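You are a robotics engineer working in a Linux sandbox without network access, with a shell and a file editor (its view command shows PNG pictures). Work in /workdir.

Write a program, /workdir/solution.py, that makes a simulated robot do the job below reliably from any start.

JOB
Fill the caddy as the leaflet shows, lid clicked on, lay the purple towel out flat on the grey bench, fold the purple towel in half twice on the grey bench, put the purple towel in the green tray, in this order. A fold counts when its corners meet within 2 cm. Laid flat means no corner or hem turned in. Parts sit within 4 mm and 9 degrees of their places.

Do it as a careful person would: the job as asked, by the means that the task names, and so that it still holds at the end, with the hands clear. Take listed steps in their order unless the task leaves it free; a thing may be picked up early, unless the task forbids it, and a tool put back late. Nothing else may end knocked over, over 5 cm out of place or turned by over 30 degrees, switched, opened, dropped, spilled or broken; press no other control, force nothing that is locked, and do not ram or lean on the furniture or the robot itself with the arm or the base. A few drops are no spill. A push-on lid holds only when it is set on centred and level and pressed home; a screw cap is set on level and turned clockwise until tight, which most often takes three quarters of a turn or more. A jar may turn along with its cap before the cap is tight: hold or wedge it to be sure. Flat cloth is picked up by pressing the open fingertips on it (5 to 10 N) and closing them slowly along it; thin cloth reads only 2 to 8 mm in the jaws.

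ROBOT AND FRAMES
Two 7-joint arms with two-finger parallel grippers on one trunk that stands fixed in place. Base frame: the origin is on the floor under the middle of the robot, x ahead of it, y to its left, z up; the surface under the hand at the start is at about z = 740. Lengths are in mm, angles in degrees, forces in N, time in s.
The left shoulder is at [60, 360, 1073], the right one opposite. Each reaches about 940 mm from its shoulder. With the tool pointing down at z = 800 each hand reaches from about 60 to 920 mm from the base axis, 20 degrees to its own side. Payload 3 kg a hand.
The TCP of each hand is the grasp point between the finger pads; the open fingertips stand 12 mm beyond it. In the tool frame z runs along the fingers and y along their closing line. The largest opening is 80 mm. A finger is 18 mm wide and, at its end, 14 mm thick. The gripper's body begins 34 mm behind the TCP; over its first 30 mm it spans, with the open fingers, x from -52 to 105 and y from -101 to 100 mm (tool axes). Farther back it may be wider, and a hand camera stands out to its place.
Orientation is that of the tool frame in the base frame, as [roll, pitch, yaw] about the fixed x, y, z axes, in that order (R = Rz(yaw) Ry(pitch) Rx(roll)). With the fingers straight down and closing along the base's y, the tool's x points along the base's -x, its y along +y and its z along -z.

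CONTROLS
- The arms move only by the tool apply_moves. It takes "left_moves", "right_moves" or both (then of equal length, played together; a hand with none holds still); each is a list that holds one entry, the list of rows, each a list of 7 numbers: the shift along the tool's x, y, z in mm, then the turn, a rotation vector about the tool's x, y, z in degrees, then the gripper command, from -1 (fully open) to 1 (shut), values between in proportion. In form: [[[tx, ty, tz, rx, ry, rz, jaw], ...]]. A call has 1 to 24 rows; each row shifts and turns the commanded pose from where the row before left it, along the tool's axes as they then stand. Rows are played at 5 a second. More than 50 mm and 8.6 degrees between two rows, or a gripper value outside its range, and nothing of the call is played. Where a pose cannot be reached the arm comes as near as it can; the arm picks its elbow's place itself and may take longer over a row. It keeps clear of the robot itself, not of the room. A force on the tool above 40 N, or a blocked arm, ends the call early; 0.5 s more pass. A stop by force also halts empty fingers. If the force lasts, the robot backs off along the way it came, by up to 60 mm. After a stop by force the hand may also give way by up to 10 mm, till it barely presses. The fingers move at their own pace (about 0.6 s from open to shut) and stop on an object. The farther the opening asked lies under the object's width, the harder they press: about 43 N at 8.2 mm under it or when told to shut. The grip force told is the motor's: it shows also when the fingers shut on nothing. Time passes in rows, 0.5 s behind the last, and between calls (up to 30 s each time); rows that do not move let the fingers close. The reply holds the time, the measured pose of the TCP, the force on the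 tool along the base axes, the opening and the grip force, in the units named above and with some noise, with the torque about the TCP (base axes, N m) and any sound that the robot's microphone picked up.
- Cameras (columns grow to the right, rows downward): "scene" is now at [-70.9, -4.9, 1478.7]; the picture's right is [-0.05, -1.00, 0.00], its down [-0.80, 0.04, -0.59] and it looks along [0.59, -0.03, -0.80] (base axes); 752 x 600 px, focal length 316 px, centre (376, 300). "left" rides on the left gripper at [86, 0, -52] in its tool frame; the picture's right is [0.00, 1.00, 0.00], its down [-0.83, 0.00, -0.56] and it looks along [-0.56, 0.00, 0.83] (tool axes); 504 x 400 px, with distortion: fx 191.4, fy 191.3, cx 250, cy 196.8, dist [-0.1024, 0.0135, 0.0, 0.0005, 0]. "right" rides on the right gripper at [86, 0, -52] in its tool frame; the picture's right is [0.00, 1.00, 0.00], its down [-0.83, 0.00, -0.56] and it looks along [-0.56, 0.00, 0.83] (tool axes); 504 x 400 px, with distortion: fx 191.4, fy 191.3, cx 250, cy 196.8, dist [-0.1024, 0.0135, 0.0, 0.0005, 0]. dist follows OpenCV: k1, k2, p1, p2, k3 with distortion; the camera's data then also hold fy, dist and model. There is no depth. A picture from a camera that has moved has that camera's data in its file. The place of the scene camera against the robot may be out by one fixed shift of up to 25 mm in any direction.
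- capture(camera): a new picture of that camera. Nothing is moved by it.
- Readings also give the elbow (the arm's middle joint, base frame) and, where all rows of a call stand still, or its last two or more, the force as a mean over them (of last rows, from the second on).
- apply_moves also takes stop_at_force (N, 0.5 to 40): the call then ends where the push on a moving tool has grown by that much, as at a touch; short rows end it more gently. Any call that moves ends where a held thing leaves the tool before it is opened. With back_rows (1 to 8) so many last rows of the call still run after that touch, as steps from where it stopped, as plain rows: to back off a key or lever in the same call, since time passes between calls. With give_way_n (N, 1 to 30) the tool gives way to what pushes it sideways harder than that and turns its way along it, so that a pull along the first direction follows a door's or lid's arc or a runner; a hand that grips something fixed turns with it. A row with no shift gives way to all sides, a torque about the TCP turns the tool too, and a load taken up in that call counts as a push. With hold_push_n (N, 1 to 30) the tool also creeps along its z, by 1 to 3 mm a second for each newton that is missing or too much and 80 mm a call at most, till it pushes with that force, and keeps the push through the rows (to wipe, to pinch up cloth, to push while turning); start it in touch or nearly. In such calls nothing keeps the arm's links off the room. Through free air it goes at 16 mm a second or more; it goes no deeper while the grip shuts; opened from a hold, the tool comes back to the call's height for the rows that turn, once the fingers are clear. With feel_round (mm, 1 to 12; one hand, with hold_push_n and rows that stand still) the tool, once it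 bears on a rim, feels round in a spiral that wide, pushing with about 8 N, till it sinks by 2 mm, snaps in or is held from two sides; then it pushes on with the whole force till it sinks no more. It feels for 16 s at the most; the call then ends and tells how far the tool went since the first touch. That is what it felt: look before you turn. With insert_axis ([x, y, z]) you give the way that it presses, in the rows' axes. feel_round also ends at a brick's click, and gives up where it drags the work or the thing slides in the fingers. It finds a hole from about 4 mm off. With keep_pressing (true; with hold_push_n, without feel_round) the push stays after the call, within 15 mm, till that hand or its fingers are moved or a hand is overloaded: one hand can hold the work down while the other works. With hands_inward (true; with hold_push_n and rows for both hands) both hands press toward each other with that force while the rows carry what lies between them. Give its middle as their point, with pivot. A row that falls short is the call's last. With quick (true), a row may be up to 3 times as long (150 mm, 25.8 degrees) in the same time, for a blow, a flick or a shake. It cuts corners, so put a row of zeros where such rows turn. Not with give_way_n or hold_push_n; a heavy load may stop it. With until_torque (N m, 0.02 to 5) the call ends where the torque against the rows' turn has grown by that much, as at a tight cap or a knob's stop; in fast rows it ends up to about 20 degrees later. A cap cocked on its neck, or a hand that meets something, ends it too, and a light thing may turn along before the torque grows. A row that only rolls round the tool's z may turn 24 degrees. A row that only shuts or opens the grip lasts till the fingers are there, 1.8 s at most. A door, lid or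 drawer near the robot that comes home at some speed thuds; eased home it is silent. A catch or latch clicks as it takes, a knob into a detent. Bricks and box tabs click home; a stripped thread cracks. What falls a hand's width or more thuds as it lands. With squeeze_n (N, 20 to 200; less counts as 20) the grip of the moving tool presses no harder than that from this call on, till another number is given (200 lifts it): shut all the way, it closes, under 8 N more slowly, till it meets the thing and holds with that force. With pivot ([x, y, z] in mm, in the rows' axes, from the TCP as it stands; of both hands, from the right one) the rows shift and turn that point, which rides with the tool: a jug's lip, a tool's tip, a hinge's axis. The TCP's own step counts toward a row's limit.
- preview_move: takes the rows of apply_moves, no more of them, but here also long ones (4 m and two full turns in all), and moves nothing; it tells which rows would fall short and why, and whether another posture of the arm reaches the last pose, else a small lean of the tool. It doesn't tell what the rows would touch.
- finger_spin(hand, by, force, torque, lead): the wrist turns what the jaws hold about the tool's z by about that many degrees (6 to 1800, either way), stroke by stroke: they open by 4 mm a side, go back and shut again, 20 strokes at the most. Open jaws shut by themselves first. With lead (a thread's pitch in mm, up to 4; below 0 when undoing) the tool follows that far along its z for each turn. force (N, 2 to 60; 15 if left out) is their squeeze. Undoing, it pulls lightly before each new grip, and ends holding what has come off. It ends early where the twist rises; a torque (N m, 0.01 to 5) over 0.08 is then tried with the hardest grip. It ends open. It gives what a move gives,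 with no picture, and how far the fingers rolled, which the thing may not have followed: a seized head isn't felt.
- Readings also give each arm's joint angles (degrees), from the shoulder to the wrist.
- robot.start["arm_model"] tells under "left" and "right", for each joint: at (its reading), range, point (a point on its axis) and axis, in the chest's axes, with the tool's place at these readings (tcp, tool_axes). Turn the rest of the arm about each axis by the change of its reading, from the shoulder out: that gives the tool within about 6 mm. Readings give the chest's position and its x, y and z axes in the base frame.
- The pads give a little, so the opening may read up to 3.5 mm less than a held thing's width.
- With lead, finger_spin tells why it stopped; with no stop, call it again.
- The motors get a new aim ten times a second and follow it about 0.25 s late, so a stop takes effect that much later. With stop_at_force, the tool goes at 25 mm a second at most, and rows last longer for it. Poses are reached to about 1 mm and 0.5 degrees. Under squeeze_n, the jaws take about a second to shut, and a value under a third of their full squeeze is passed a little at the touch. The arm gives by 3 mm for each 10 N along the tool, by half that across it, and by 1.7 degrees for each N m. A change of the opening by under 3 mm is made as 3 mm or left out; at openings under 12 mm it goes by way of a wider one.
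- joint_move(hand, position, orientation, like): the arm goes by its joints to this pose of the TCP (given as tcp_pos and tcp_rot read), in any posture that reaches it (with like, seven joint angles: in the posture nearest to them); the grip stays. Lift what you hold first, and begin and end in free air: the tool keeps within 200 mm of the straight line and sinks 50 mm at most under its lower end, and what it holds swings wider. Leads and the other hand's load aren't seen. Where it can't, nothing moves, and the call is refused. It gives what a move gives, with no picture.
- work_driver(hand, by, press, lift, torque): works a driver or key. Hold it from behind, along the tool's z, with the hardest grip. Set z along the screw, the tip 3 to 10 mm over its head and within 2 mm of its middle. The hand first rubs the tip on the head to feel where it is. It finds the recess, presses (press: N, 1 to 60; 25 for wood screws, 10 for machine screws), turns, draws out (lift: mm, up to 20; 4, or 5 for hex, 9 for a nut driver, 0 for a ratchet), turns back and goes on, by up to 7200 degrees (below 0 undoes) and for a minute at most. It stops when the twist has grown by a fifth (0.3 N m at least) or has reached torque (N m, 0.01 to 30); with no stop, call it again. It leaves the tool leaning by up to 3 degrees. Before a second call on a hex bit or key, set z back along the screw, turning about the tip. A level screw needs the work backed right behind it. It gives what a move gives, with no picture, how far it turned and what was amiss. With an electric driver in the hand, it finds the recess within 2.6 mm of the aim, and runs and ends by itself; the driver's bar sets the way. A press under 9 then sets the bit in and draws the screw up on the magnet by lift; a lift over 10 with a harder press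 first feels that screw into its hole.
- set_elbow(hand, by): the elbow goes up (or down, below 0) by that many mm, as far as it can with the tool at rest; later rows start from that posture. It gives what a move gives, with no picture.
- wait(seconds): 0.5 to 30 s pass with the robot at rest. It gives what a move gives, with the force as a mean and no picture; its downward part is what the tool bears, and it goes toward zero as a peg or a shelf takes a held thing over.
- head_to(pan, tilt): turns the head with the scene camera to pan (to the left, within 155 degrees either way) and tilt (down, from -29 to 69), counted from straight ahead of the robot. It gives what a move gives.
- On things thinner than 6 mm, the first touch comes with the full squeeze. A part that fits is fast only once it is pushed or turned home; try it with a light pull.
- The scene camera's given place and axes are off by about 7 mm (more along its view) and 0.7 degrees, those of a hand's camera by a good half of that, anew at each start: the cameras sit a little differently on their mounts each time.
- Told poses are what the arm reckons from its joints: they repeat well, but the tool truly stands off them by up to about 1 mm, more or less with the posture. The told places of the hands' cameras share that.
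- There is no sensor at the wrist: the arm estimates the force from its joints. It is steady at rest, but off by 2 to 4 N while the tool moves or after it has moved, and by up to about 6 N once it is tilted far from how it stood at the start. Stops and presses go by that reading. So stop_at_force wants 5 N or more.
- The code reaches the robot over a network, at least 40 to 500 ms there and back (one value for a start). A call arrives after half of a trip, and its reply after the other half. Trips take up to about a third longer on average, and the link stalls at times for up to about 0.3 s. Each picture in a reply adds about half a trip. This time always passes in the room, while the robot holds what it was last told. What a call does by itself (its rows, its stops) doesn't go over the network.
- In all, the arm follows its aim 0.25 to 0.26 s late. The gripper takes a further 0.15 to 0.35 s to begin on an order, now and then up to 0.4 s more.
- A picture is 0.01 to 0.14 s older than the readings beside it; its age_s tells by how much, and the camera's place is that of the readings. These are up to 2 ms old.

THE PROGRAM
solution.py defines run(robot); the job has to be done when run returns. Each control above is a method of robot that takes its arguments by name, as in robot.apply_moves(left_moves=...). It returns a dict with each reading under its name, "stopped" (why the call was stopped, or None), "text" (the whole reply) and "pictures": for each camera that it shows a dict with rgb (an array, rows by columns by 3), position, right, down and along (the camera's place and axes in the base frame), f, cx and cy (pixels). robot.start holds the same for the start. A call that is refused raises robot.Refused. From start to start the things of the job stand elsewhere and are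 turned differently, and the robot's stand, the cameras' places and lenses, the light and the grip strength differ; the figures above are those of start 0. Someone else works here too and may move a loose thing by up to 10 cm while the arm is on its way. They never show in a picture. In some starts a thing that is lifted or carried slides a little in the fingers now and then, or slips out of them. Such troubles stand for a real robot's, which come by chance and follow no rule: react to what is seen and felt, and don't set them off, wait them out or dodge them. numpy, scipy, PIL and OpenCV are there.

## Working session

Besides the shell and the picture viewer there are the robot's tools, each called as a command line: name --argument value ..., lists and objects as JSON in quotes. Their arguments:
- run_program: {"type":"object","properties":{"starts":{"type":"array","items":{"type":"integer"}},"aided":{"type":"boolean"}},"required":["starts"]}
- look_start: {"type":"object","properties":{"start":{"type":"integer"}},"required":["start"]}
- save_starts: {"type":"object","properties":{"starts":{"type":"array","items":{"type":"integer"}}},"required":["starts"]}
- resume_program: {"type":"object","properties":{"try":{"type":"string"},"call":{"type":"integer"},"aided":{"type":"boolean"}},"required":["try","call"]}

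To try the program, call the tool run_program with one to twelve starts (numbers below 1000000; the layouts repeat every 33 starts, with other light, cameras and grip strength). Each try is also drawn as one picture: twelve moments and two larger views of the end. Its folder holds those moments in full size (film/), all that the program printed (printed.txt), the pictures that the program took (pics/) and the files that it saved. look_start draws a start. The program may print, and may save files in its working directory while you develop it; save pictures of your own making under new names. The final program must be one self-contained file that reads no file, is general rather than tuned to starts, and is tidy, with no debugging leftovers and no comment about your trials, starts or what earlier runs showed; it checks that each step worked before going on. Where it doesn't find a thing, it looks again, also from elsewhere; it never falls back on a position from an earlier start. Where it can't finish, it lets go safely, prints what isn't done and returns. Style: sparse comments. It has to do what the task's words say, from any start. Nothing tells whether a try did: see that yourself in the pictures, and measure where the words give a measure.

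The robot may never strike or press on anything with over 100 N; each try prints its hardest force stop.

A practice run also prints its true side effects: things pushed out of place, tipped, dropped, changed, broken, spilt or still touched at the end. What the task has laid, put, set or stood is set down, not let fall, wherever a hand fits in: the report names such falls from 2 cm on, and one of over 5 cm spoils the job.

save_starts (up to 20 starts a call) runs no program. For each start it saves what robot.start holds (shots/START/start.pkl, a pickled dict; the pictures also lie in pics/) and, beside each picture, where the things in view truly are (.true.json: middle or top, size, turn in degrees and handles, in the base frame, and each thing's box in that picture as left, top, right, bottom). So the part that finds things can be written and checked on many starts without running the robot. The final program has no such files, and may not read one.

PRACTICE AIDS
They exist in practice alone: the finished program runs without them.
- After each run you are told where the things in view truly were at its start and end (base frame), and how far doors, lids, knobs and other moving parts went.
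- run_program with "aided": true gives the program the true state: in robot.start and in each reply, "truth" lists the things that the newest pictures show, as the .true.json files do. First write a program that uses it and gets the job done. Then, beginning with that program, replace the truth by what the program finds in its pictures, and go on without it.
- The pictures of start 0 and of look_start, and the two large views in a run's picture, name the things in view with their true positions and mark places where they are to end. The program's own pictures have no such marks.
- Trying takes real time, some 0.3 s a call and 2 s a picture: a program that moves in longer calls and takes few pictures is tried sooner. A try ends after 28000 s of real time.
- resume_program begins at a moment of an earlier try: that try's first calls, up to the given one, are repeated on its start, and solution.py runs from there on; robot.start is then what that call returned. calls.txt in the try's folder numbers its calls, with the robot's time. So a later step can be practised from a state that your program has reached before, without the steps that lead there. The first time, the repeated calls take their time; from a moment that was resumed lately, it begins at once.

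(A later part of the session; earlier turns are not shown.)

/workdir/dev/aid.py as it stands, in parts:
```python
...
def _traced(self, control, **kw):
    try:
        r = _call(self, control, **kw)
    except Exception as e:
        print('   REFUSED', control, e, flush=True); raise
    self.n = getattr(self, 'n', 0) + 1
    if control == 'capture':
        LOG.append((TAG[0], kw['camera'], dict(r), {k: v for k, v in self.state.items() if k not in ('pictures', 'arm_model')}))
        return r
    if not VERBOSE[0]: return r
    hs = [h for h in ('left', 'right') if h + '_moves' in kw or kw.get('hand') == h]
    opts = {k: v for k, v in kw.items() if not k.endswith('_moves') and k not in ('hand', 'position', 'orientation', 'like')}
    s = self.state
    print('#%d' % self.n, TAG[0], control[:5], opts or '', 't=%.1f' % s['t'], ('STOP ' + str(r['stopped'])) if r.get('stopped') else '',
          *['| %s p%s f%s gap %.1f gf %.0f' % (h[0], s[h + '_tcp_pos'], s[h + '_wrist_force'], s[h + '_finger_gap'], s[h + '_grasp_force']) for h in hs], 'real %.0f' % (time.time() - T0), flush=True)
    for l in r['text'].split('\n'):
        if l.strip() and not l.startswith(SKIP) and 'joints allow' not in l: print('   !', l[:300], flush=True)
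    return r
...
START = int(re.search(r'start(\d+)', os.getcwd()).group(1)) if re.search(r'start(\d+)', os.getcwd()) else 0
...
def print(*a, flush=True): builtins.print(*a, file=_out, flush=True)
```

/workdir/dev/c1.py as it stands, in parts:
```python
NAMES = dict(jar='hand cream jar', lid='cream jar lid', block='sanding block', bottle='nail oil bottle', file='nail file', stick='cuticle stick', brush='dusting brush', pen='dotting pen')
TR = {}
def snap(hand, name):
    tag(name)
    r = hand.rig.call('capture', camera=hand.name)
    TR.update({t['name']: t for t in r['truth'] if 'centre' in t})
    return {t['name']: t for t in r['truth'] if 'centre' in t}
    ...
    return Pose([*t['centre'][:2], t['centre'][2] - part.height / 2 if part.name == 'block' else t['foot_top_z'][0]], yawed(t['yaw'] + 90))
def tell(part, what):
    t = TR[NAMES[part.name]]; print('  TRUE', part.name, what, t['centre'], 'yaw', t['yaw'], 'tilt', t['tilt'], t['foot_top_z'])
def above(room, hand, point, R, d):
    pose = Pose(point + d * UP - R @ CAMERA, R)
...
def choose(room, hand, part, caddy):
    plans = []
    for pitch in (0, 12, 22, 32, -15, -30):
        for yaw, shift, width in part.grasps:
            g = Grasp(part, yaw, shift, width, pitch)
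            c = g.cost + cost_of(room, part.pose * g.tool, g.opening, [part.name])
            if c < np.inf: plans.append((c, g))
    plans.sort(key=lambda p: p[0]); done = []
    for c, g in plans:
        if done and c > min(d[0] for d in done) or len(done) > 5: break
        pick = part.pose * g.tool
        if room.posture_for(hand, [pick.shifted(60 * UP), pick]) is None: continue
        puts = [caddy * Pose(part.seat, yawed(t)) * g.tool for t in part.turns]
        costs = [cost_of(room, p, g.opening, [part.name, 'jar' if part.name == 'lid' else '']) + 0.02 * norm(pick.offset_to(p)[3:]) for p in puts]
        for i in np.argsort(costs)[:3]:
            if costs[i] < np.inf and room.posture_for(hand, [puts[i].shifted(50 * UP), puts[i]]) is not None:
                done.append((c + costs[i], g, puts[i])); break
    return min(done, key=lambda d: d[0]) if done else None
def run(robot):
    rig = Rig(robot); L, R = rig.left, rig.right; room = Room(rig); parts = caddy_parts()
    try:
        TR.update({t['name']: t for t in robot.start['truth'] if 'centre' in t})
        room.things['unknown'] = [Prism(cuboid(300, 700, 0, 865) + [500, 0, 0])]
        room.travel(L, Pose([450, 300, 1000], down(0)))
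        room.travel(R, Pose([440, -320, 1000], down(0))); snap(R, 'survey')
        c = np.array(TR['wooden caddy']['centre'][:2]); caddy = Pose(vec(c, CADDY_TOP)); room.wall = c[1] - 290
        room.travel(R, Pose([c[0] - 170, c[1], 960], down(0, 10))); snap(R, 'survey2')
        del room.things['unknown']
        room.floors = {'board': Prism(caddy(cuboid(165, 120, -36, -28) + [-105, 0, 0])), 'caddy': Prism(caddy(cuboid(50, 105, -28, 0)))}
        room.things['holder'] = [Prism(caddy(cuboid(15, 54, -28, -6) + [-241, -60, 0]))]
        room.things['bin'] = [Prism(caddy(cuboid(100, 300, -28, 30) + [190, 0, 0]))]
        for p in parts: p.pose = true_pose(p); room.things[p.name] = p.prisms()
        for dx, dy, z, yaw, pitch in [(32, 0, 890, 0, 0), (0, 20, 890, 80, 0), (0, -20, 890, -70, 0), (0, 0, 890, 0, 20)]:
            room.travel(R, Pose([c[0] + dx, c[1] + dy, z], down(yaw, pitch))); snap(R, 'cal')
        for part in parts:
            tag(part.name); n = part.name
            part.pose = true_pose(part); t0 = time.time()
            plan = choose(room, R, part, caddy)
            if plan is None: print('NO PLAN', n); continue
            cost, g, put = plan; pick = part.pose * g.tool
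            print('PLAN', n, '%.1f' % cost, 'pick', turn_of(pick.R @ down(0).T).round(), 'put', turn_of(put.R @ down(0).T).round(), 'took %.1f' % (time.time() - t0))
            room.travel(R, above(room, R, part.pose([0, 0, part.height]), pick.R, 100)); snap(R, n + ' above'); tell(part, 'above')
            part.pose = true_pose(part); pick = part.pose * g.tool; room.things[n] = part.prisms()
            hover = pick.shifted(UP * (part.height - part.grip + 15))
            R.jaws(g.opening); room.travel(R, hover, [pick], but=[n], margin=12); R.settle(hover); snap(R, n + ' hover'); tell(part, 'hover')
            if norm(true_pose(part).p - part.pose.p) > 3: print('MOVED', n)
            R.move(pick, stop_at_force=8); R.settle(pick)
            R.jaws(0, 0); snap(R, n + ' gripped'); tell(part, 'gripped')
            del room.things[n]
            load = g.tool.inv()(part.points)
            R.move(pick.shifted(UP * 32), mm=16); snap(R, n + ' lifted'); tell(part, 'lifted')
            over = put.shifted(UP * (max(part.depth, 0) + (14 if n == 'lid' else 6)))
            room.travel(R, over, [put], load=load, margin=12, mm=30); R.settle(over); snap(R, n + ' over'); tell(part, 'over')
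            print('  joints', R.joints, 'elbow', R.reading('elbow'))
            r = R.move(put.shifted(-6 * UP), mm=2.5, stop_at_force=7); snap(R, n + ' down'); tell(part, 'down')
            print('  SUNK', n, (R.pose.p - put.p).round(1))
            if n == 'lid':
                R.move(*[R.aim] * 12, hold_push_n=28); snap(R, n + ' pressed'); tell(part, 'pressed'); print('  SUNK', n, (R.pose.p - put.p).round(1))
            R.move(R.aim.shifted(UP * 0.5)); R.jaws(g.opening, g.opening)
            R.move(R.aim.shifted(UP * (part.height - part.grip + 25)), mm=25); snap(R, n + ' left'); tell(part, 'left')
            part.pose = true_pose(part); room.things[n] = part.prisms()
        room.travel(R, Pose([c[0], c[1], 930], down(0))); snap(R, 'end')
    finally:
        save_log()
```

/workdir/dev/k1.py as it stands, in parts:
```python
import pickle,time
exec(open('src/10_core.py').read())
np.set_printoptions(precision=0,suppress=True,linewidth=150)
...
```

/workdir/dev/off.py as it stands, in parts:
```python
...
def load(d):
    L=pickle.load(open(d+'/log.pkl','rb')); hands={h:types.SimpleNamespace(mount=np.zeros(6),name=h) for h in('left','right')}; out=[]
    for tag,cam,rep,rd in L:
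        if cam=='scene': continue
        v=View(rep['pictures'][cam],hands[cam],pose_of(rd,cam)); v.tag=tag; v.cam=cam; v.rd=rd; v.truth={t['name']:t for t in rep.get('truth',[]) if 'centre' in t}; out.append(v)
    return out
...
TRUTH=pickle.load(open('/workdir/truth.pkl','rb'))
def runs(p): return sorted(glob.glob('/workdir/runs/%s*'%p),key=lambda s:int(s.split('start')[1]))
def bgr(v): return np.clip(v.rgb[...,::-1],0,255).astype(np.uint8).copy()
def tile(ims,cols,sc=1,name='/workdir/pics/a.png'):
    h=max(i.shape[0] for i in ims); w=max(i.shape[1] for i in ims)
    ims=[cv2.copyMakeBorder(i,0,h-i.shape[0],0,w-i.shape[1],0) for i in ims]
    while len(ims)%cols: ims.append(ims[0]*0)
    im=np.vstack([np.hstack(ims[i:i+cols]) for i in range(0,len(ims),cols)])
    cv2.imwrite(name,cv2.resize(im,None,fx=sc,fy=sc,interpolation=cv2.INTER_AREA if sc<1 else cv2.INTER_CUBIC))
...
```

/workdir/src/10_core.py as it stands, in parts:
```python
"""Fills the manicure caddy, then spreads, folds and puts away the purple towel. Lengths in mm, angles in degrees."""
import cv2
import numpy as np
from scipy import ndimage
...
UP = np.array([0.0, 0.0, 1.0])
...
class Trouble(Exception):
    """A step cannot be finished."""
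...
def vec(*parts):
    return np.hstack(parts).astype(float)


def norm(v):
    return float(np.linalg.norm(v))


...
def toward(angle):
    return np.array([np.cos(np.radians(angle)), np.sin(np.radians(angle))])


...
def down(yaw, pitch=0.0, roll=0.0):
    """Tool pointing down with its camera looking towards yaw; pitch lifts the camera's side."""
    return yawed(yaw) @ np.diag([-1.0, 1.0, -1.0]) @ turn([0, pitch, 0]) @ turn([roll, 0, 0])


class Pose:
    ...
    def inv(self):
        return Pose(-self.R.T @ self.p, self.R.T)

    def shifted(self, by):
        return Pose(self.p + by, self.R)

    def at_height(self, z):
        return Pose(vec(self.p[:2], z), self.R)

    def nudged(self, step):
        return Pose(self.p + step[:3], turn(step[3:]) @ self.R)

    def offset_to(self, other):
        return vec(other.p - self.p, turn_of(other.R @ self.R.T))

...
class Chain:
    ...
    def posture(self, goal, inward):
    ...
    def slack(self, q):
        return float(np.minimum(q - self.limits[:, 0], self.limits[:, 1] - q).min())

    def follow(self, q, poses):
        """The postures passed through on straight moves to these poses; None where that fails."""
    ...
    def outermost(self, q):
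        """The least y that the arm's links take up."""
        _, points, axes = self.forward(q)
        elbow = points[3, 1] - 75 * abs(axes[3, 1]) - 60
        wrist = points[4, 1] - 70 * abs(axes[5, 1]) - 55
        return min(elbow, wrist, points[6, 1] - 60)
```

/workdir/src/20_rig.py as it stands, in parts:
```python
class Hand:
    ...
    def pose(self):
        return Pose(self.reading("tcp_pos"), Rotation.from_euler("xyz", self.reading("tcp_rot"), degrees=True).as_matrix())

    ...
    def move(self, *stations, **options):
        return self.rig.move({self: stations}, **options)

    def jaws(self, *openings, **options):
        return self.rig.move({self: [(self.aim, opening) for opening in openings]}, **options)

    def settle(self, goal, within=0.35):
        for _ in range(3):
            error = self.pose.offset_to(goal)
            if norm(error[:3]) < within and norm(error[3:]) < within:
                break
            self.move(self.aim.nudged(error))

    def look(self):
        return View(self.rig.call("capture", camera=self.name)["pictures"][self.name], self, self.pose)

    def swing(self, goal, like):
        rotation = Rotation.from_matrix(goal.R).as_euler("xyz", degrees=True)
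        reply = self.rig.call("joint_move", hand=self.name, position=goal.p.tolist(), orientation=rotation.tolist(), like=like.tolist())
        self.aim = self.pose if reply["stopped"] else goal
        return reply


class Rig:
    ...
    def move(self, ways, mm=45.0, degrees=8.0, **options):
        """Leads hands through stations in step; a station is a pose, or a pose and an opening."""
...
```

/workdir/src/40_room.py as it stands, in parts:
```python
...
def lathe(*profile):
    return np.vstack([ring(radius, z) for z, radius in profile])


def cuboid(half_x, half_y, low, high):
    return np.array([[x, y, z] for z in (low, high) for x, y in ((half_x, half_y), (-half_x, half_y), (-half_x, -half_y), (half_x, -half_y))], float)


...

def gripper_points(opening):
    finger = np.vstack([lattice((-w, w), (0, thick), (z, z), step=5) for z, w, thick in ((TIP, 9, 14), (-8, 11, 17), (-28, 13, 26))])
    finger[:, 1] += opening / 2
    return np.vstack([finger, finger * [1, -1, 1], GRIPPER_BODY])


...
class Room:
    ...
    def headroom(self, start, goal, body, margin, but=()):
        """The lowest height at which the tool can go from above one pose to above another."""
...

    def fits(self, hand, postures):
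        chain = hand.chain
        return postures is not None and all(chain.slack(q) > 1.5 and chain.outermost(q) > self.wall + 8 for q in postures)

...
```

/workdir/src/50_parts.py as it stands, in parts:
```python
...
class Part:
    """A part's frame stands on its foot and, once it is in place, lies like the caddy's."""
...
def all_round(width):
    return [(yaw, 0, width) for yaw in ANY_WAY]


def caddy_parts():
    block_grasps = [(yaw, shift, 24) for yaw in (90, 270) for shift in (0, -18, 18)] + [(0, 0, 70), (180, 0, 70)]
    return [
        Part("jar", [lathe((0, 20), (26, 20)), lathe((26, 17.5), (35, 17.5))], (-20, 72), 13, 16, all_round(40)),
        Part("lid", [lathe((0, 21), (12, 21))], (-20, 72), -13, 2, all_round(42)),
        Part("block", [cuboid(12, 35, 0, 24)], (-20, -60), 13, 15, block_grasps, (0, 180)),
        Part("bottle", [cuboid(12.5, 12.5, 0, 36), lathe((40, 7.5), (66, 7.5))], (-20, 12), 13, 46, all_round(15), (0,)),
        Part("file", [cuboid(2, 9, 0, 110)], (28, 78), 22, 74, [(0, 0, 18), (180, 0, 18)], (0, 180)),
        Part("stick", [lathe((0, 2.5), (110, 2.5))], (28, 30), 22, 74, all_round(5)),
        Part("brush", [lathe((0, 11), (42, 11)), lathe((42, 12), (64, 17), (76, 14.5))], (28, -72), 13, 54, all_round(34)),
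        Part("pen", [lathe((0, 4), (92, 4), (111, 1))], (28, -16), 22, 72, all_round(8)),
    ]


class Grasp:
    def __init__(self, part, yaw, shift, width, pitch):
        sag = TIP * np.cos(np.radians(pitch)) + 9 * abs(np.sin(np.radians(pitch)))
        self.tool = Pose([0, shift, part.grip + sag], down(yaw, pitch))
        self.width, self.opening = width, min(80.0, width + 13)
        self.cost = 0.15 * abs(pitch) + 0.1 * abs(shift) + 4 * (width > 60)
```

```bash
cd /workdir/dev && cat > sh2.py <<'E'
from off import *
d=sys.argv[1]; V=load(glob.glob('/workdir/runs/%s'%d)[0]); tags=sys.argv[2].split(','); sc=float(sys.argv[3]); cols=int(sys.argv[4])
crop=[int(x) for x in sys.argv[5].split(',')] if len(sys.argv)>5 else [0,0,504,400]
ims=[]
for v in V:
    if any(t in v.tag for t in tags):
        im=bgr(v)[crop[1]:crop[3],crop[0]:crop[2]]; im=cv2.resize(im,None,fx=sc,fy=sc,interpolation=cv2.INTER_CUBIC if sc>1 else cv2.INTER_AREA)
        cv2.putText(im,v.tag,(3,im.shape[0]-5),0,.5,(0,255,255),1); ims.append(im)
tile(ims,cols)
E
python3 sh2.py 017_start12 above,hover,gripped,lifted,over,left 0.95 6 110,20,390,300; python3 - <<'E'
from off import *
for v in load('/workdir/runs/017_start12'):
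    if 'above' in v.tag or 'lifted' in v.tag or 'left' in v.tag: print(v.tag,v.rd['right_joint angles'],v.rd['right_elbow'])
E
grep -h "gf 3" /workdir/runs/017_start{0,4,29}/out.txt | grep "hover apply" | cut -c1-120
```

```text
jar above [23.7, 14.1, -7.8, 140.1, -31.3, 19.0, 80.1] [207.1, -307.1, 1360.0]
jar lifted [34.4, 16.0, -10.4, 146.2, -44.4, 14.4, 102.3] [205.1, -279.0, 1354.1]
jar left [12.2, 16.8, 4.2, 141.7, -37.4, 8.9, 52.4] [225.0, -317.9, 1352.2]
lid above [0.3, 12.2, 20.9, 145.2, -10.6, 23.5, 32.4] [202.1, -330.0, 1366.2]
lid lifted [7.7, 13.2, 15.8, 157.0, -20.3, 11.0, 45.1] [205.0, -318.0, 1362.9]
lid left [-1.2, 20.0, 20.0, 134.9, -15.0, 27.0, 31.3] [241.9, -334.9, 1342.9]
block above [8.6, 21.2, 28.0, 142.6, -5.4, 28.2, 42.4] [233.9, -293.8, 1340.9]
block lifted [9.8, 15.2, 33.6, 152.8, 0.4, 23.0, 44.6] [199.1, -290.1, 1360.2]
block left [-16.1, 19.6, 20.7, 132.5, -8.7, 41.3, 11.2] [240.1, -381.0, 1345.1]
bottle above [-8.7, 17.5, 25.8, 133.0, -14.2, 32.1, 7.7] [229.1, -350.0, 1352.1]
bottle lifted [-10.9, 10.1, 26.4, 149.5, -11.7, 22.1, 5.9] [193.0, -348.1, 1370.9]
bottle left [-0.9, 12.6, 14.3, 139.0, -6.4, 28.9, 63.8] [207.1, -341.8, 1364.0]
stick above [-10.5, -16.5, 8.1, 166.2, 16.3, 40.1, 28.7] [51.1, -347.0, 1398.9]
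stick lifted [-44.2, -36.4, 63.6, 171.5, 57.9, 52.8, 10.0] [-1.8, -197.0, 1349.0]
stick left [-108.6, -32.1, 117.5, 116.5, 33.7, 65.3, -9.1] [193.1, -193.1, 1320.0]
brush above [-102.7, -13.0, 121.9, 144.4, 22.0, 30.5, -68.6] [153.0, -265.2, 1371.0]
brush lifted [-108.9, -11.0, 120.4, 152.7, 24.3, 23.6, -79.7] [159.9, -287.0, 1375.1]
brush left [2.0, 14.2, 1.8, 132.3, -0.3, 33.4, -40.8] [218.1, -351.9, 1359.0]
pen above [-4.7, -15.6, -6.0, 164.9, 7.9, 40.8, 28.1] [53.0, -367.9, 1399.0]
pen lifted [-54.5, -38.7, 66.8, 171.1, 58.2, 54.8, 2.3] [21.9, -176.1, 1339.9]
pen left [13.2, 14.1, -5.9, 126.6, 17.7, 45.4, 54.4] [214.0, -332.1, 1359.1]
#80 block hover apply  t=92.2  | r p[299.3, -249.9, 777.4] f[1.3, 0.7, -1.3] gap 46.8 gf 34 real 166
```

View /workdir/pics/a.png

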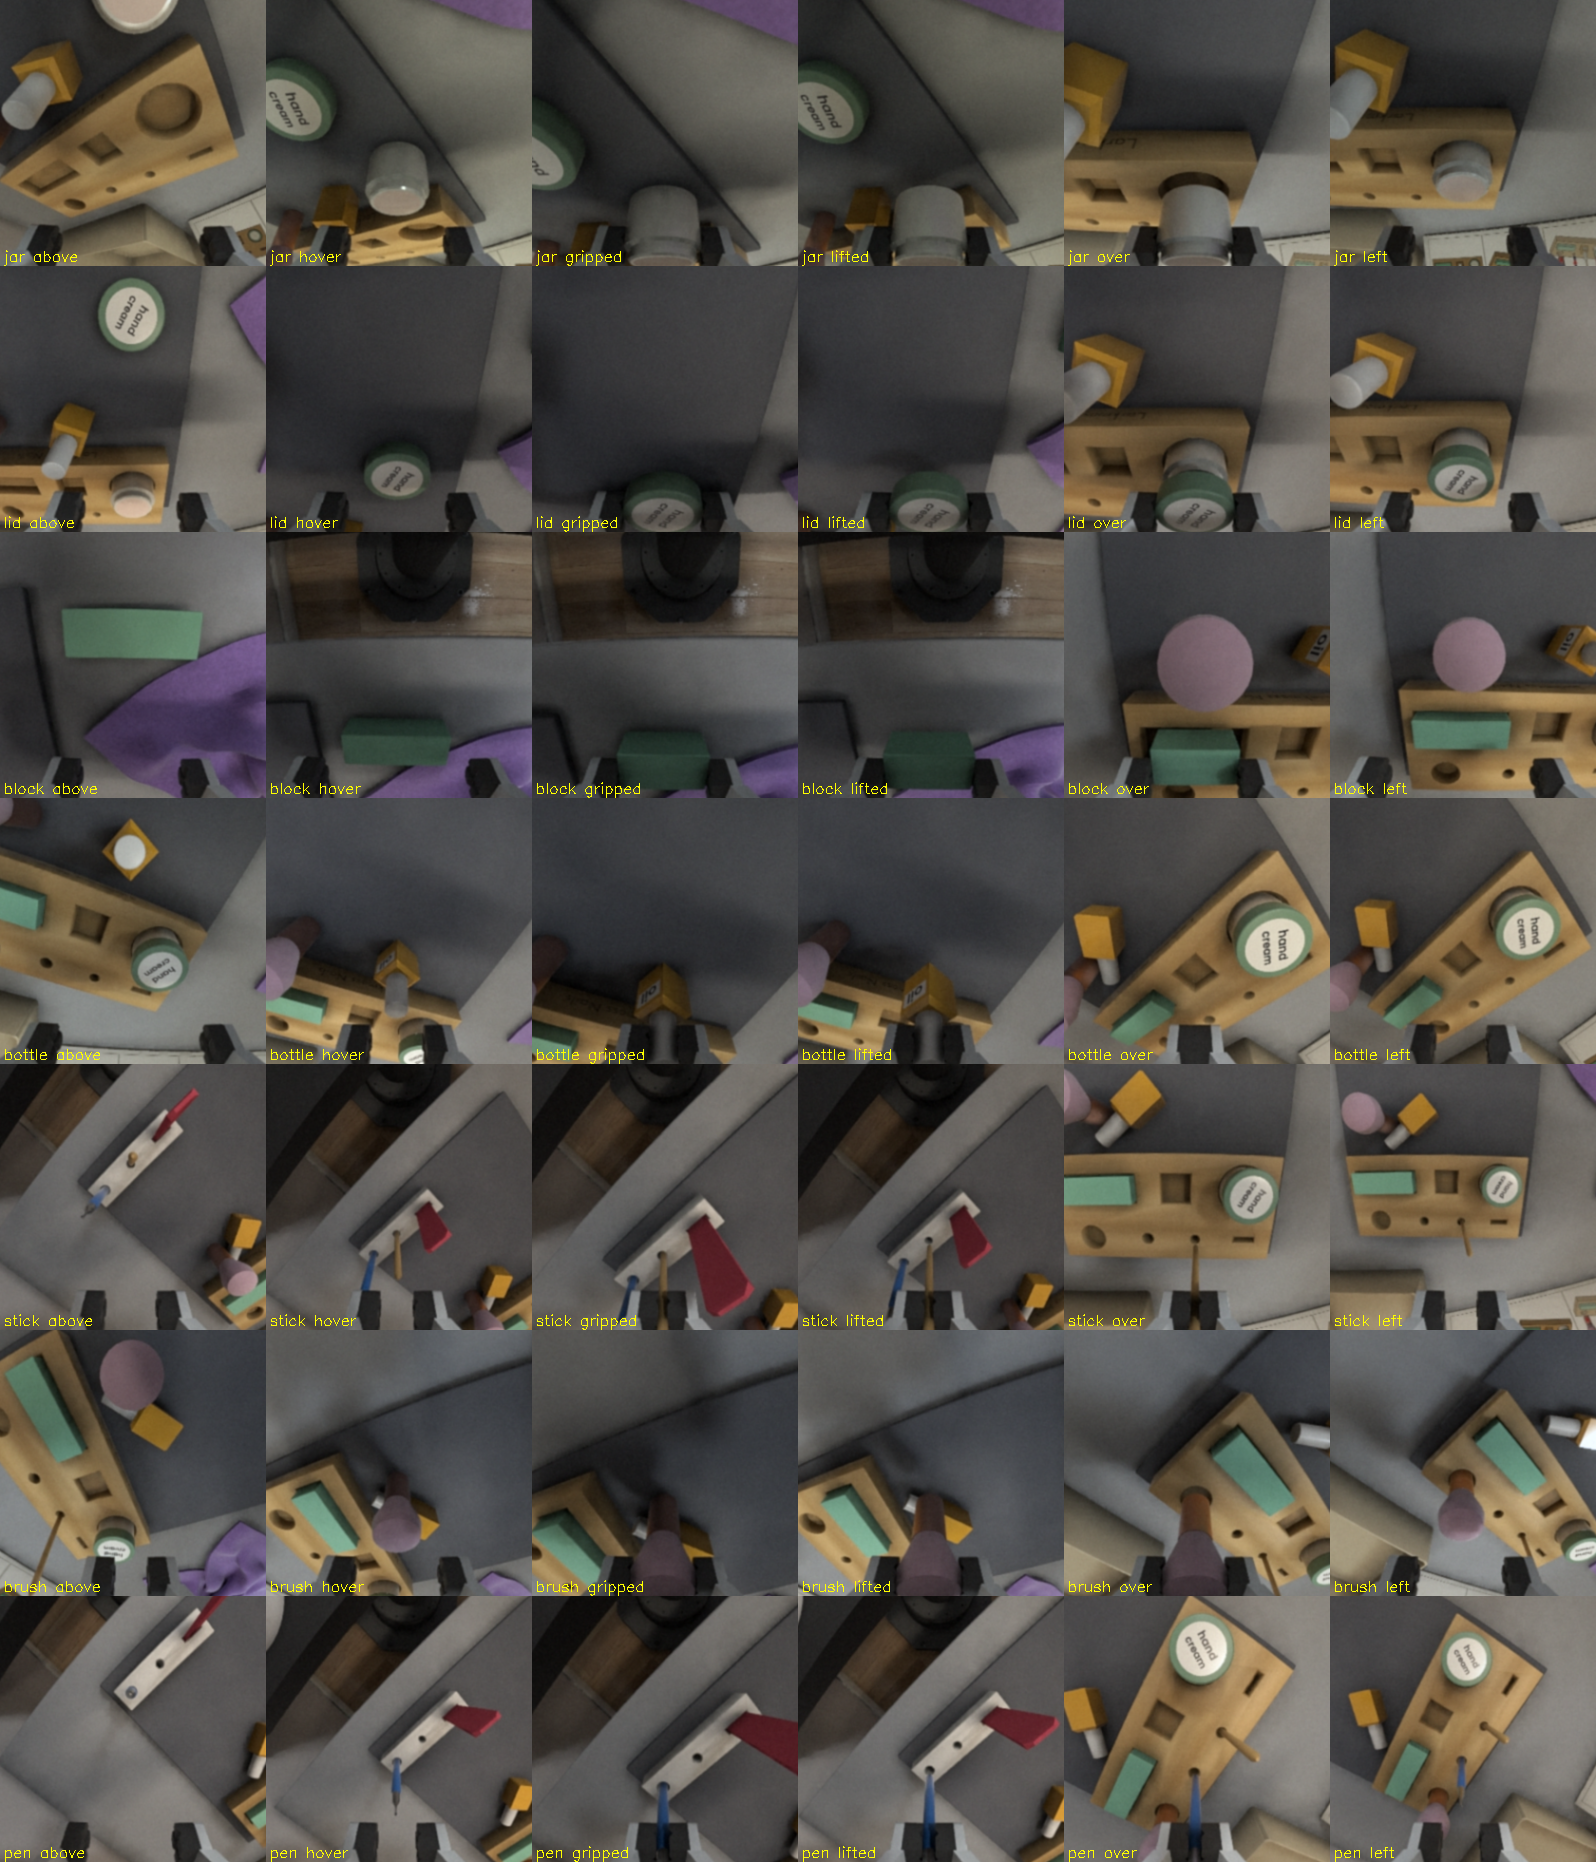

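View /workdir/runs/017_start12/film.png

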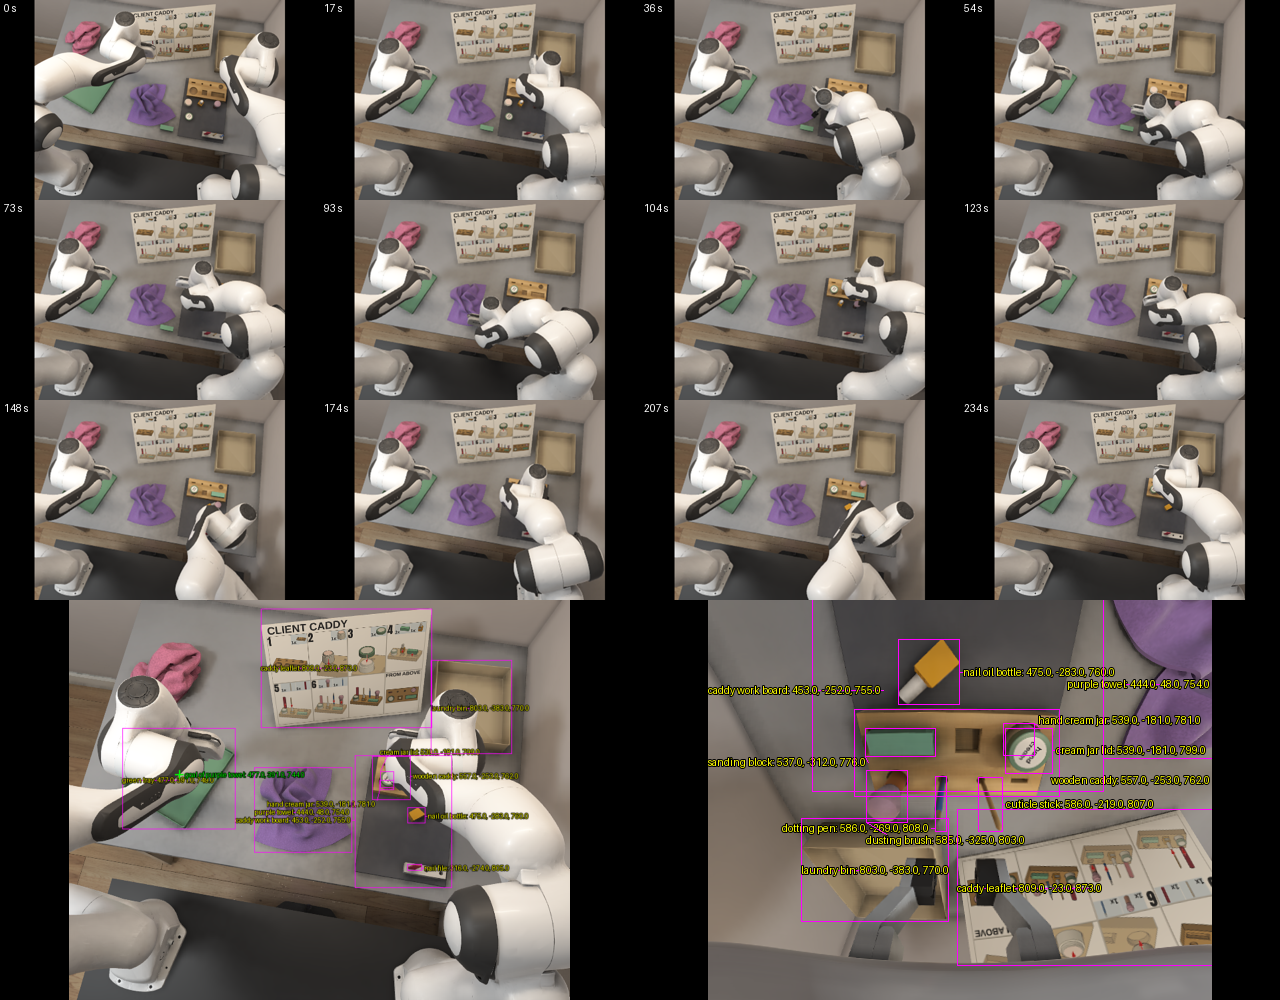

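```bash
cd /workdir && sed -n 158,163p runs/017_start12/calls.txt | cut -c1-600; ls runs/017_start12 runs/017_start12/film; cat runs/017_start12/printed.txt | head
```

```text
158 182.0 s apply_moves
159 182.1 s capture
160 184.6 s apply_moves
161 188.7 s joint_move
162 190.2 s apply_moves
163 191.1 s apply_moves
runs/017_start12:
calls.txt
film
film.png
log.pkl
out.txt
pics
printed.txt
solution.py

runs/017_start12/film:
00_0s.png
01_17s.png
02_36s.png
03_54s.png
04_73s.png
05_93s.png
06_104s.png
07_123s.png
08_148s.png
09_174s.png
10_207s.png
11_234s.png
```

```bash
cd /workdir && python3 - <<'E'
import re
s=open('src/40_room.py').read()
a=s.index('    def fits(self'); 
s=s[:a]+'''    def fits(self, hand, postures, twist):
        chain = hand.chain
        return postures is not None and all(chain.slack(q) > 1.5 and max(abs(q[2]), abs(q[4]) - 15) < twist
                                            and (chain.side > 0 or chain.outermost(q) > self.wall + 8) for q in postures)

    def posture_for(self, hand, poses, twist=TAME):
        for inward in (0, 60, 120, 220):
            q = hand.chain.posture(poses[0], inward)
            if q is not None and self.fits(hand, hand.chain.follow(q, poses[1:]), twist):
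                return q
        return None

    def travel(self, hand, goal, then=(), load=None, margin=25.0, but=(), mm=45.0):
        """Goes up, over and down to a pose, in a posture from which the poses in then can be reached."""
        body = gripper_points(hand.opening)
        body = body if load is None else np.vstack([body, load])
        height = self.headroom(hand.aim, goal, body, margin, but)
        way = [hand.aim.at_height(max(height, hand.aim.p[2])), goal.at_height(max(height, goal.p[2])), goal]
        if self.fits(hand, hand.chain.follow(hand.joints, way + list(then)), TAME):
            return hand.move(*way, mm=mm)
        for twist, extra in itertools.product((TAME, 180), (45, 15)):
            over = goal.at_height(max(height + extra, goal.p[2]))
            q = self.posture_for(hand, [over, goal, *then], twist)
            if q is not None:
                break
        else:
            raise Trouble(f"the {hand.name} hand cannot reach {goal.p.round()}")
        replies = []
        if hand.aim.p[2] < height + extra:
            replies.append(hand.move(hand.aim.at_height(height + extra), mm=mm))
        replies.append(hand.swing(over, q))
        replies.append(hand.move(goal, mm=mm))
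        return next((reply for reply in replies if reply["stopped"]), replies[-1])
'''
s=s.replace('def gripper_points','TAME = 40.0\n\n\ndef gripper_points').replace(')])\n\n\nTAME',')])\nTAME')
open('src/40_room.py','w').write(s)
s=open('src/10_core.py').read()
s=s.replace('import cv2\n','import itertools\n\nimport cv2\n',1)
open('src/10_core.py','w').write(s)
s=open('src/20_rig.py').read()
a=s.index('    def settle'); b=s.index('    def look')
s=s[:a]+'''    def settle(self, goal, within=0.6):
        """Works off what friction in the joints leaves of a move."""
        for _ in range(4):
            error = self.pose.offset_to(goal)
            if norm(error[:2]) < within and abs(error[2]) < 2 * within and norm(error[3:]) < within:
                break
            self.move(self.aim.nudged(0.6 * error))

'''+s[b:]
open('src/20_rig.py','w').write(s)
s=open('src/50_parts.py').read()
a=s.index('        Part("jar"'); b=s.index('    ]\n\n\nclass Grasp')
s=s[:a]+'''        Part("jar", [lathe((0, 20), (26, 20)), lathe((26, 17.5), (35, 17.5))], (-20, 72), 12, 15, all_round(40)),
        Part("lid", [lathe((0, 21), (12, 21))], (-20, 72), -17, 2, all_round(42)),
        Part("block", [cuboid(12, 35, 0, 24)], (-20, -60), 12, 14, block_grasps, (0, 180)),
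        Part("bottle", [cuboid(12.5, 12.5, 0, 36), lathe((40, 7.5), (66, 7.5))], (-20, 12), 12, 46, all_round(15), (0,)),
        Part("stick", [lathe((0, 2.5), (110, 2.5))], (28, 30), 24, 78, all_round(5)),
        Part("file", [cuboid(2, 9, 0, 110)], (28, 78), 24, 78, [(0, 0, 18), (180, 0, 18)], (0, 180)),
        Part("brush", [lathe((0, 11), (42, 11)), lathe((42, 12), (64, 17), (76, 14.5))], (28, -72), 12, 54, all_round(34)),
        Part("pen", [lathe((0, 4), (92, 4), (111, 1))], (28, -16), 24, 72, all_round(8)),
'''+s[b:]
s=s.replace('width + 13','width + 11')
open('src/50_parts.py','w').write(s)
s=open('dev/aid.py').read()
s=s.replace("""'| %s p%s f%s gap %.1f gf %.0f' % (h[0], s[h + '_tcp_pos'], s[h + '_wrist_force'], s[h + '_finger_gap'], s[h + '_grasp_force'])""","""'| %s p%s f%s gap %.1f gf %.0f q%s e%d' % (h[0], s[h + '_tcp_pos'], [round(x) for x in s[h + '_wrist_force']], s[h + '_finger_gap'], s[h + '_grasp_force'], [round(x) for x in s[h + '_joint angles']], s[h + '_elbow'][1])""")
s=s.replace("('STOP ' + str(r['stopped']))","'STOP'").replace("""print('   !', l[:300], flush=True)""","""print('   !', l.split('; the commanded')[0][:400], flush=True)""")
open('dev/aid.py','w').write(s)
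s=open('dev/c1.py').read()
s=s.replace("def tell(part, what):\n    t = TR[NAMES[part.name]]; print('  TRUE', part.name, what, t['centre'], 'yaw', t['yaw'], 'tilt', t['tilt'], t['foot_top_z'])",
"def tell(part, what):\n    t = TR[NAMES[part.name]]; P = RIG[0].right.pose; print('  TRUE', part.name, what, t['centre'], 'yaw', t['yaw'], 'tilt', t['tilt'], t['foot_top_z'], 'inhand', P.inv()(t['centre']).round(1))\nRIG = []")
s=s.replace("parts = caddy_parts()\n","parts = caddy_parts(); RIG.append(rig); rnd = np.random.default_rng(START)\n")
s=s.replace("R.jaws(0, 0); snap(R, n + ' gripped')","R.jaws(*[0 if n != 'block' else g.width - (8 if g.width > 60 else 5)] * 2); snap(R, n + ' gripped')")
a=s.index("            over = put.shifted"); b=s.index("            R.move(R.aim.shifted(UP * 0.5))")
s=s[:a]+'''            off = vec(3 * toward(rnd.uniform(0, 360)), 0); print('  OFF', off.round(1))
            over = put.shifted(UP * (max(part.depth, 0) + (12 if n == 'lid' else 6)) + off)
            r = room.travel(R, over, [put], load=load, margin=12, mm=30)
            if r['stopped']:
                print('LOST', n); R.jaws(60); room.travel(R, Pose([c[0] - 60, c[1], 930], down(0))); snap(R, n + ' lost'); tell(part, 'lost'); continue
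            R.settle(over); snap(R, n + ' over'); tell(part, 'over')
            r = R.move(put.shifted(-2 * UP + off), mm=2.5, stop_at_force=6)
            print('  SUNK', n, (R.pose.p - put.p).round(1))
            if R.pose.p[2] - put.p[2] > 4:
                R.move(*[R.aim] * 4, hold_push_n=25 if n == 'lid' else 8, feel_round=6, insert_axis=(R.aim.R.T @ -UP).tolist()); R.aim = R.pose
                print('  FELT', n, (R.pose.p - put.p).round(1))
            snap(R, n + ' down'); tell(part, 'down')
'''+s[b:]
s=s.replace("R.jaws(g.opening, g.opening)\n            R.move(R.aim.shifted(UP * (part.height - part.grip + 25)), mm=25); snap(R, n + ' left'); tell(part, 'left')",
"R.jaws(g.opening, g.opening)\n            R.move(R.aim.shifted(UP * (part.height - part.grip + 25)), mm=25); snap(R, n + ' left'); tell(part, 'left'); print('  CADDY', TR['wooden caddy']['centre'], TR['wooden caddy']['yaw'])")
s=s.replace("        for part in parts:\n            tag","        for part in parts:\n            if part.name in ('stick',):\n                for x, dy, z, yaw, pitch in [(385, -60, 930, 0, 20), (400, 40, 900, -50, 10), (420, -130, 900, 40, 10)]:\n                    room.travel(R, Pose([c[0] - 558 + x, c[1] + dy, z], down(yaw, pitch))); snap(R, 'pins')\n            tag")
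s=s.replace("for pitch in (0, 12, 22, 32, -15, -30)","for pitch in (0, 12, 22, 32, 42, -15, -30)")
open('dev/c1.py','w').write(s)
E
cat src/*.py dev/aid.py dev/c1.py > solution.py && python3 -c "import ast;ast.parse(open('solution.py').read())"
```

```text
(no output)
```

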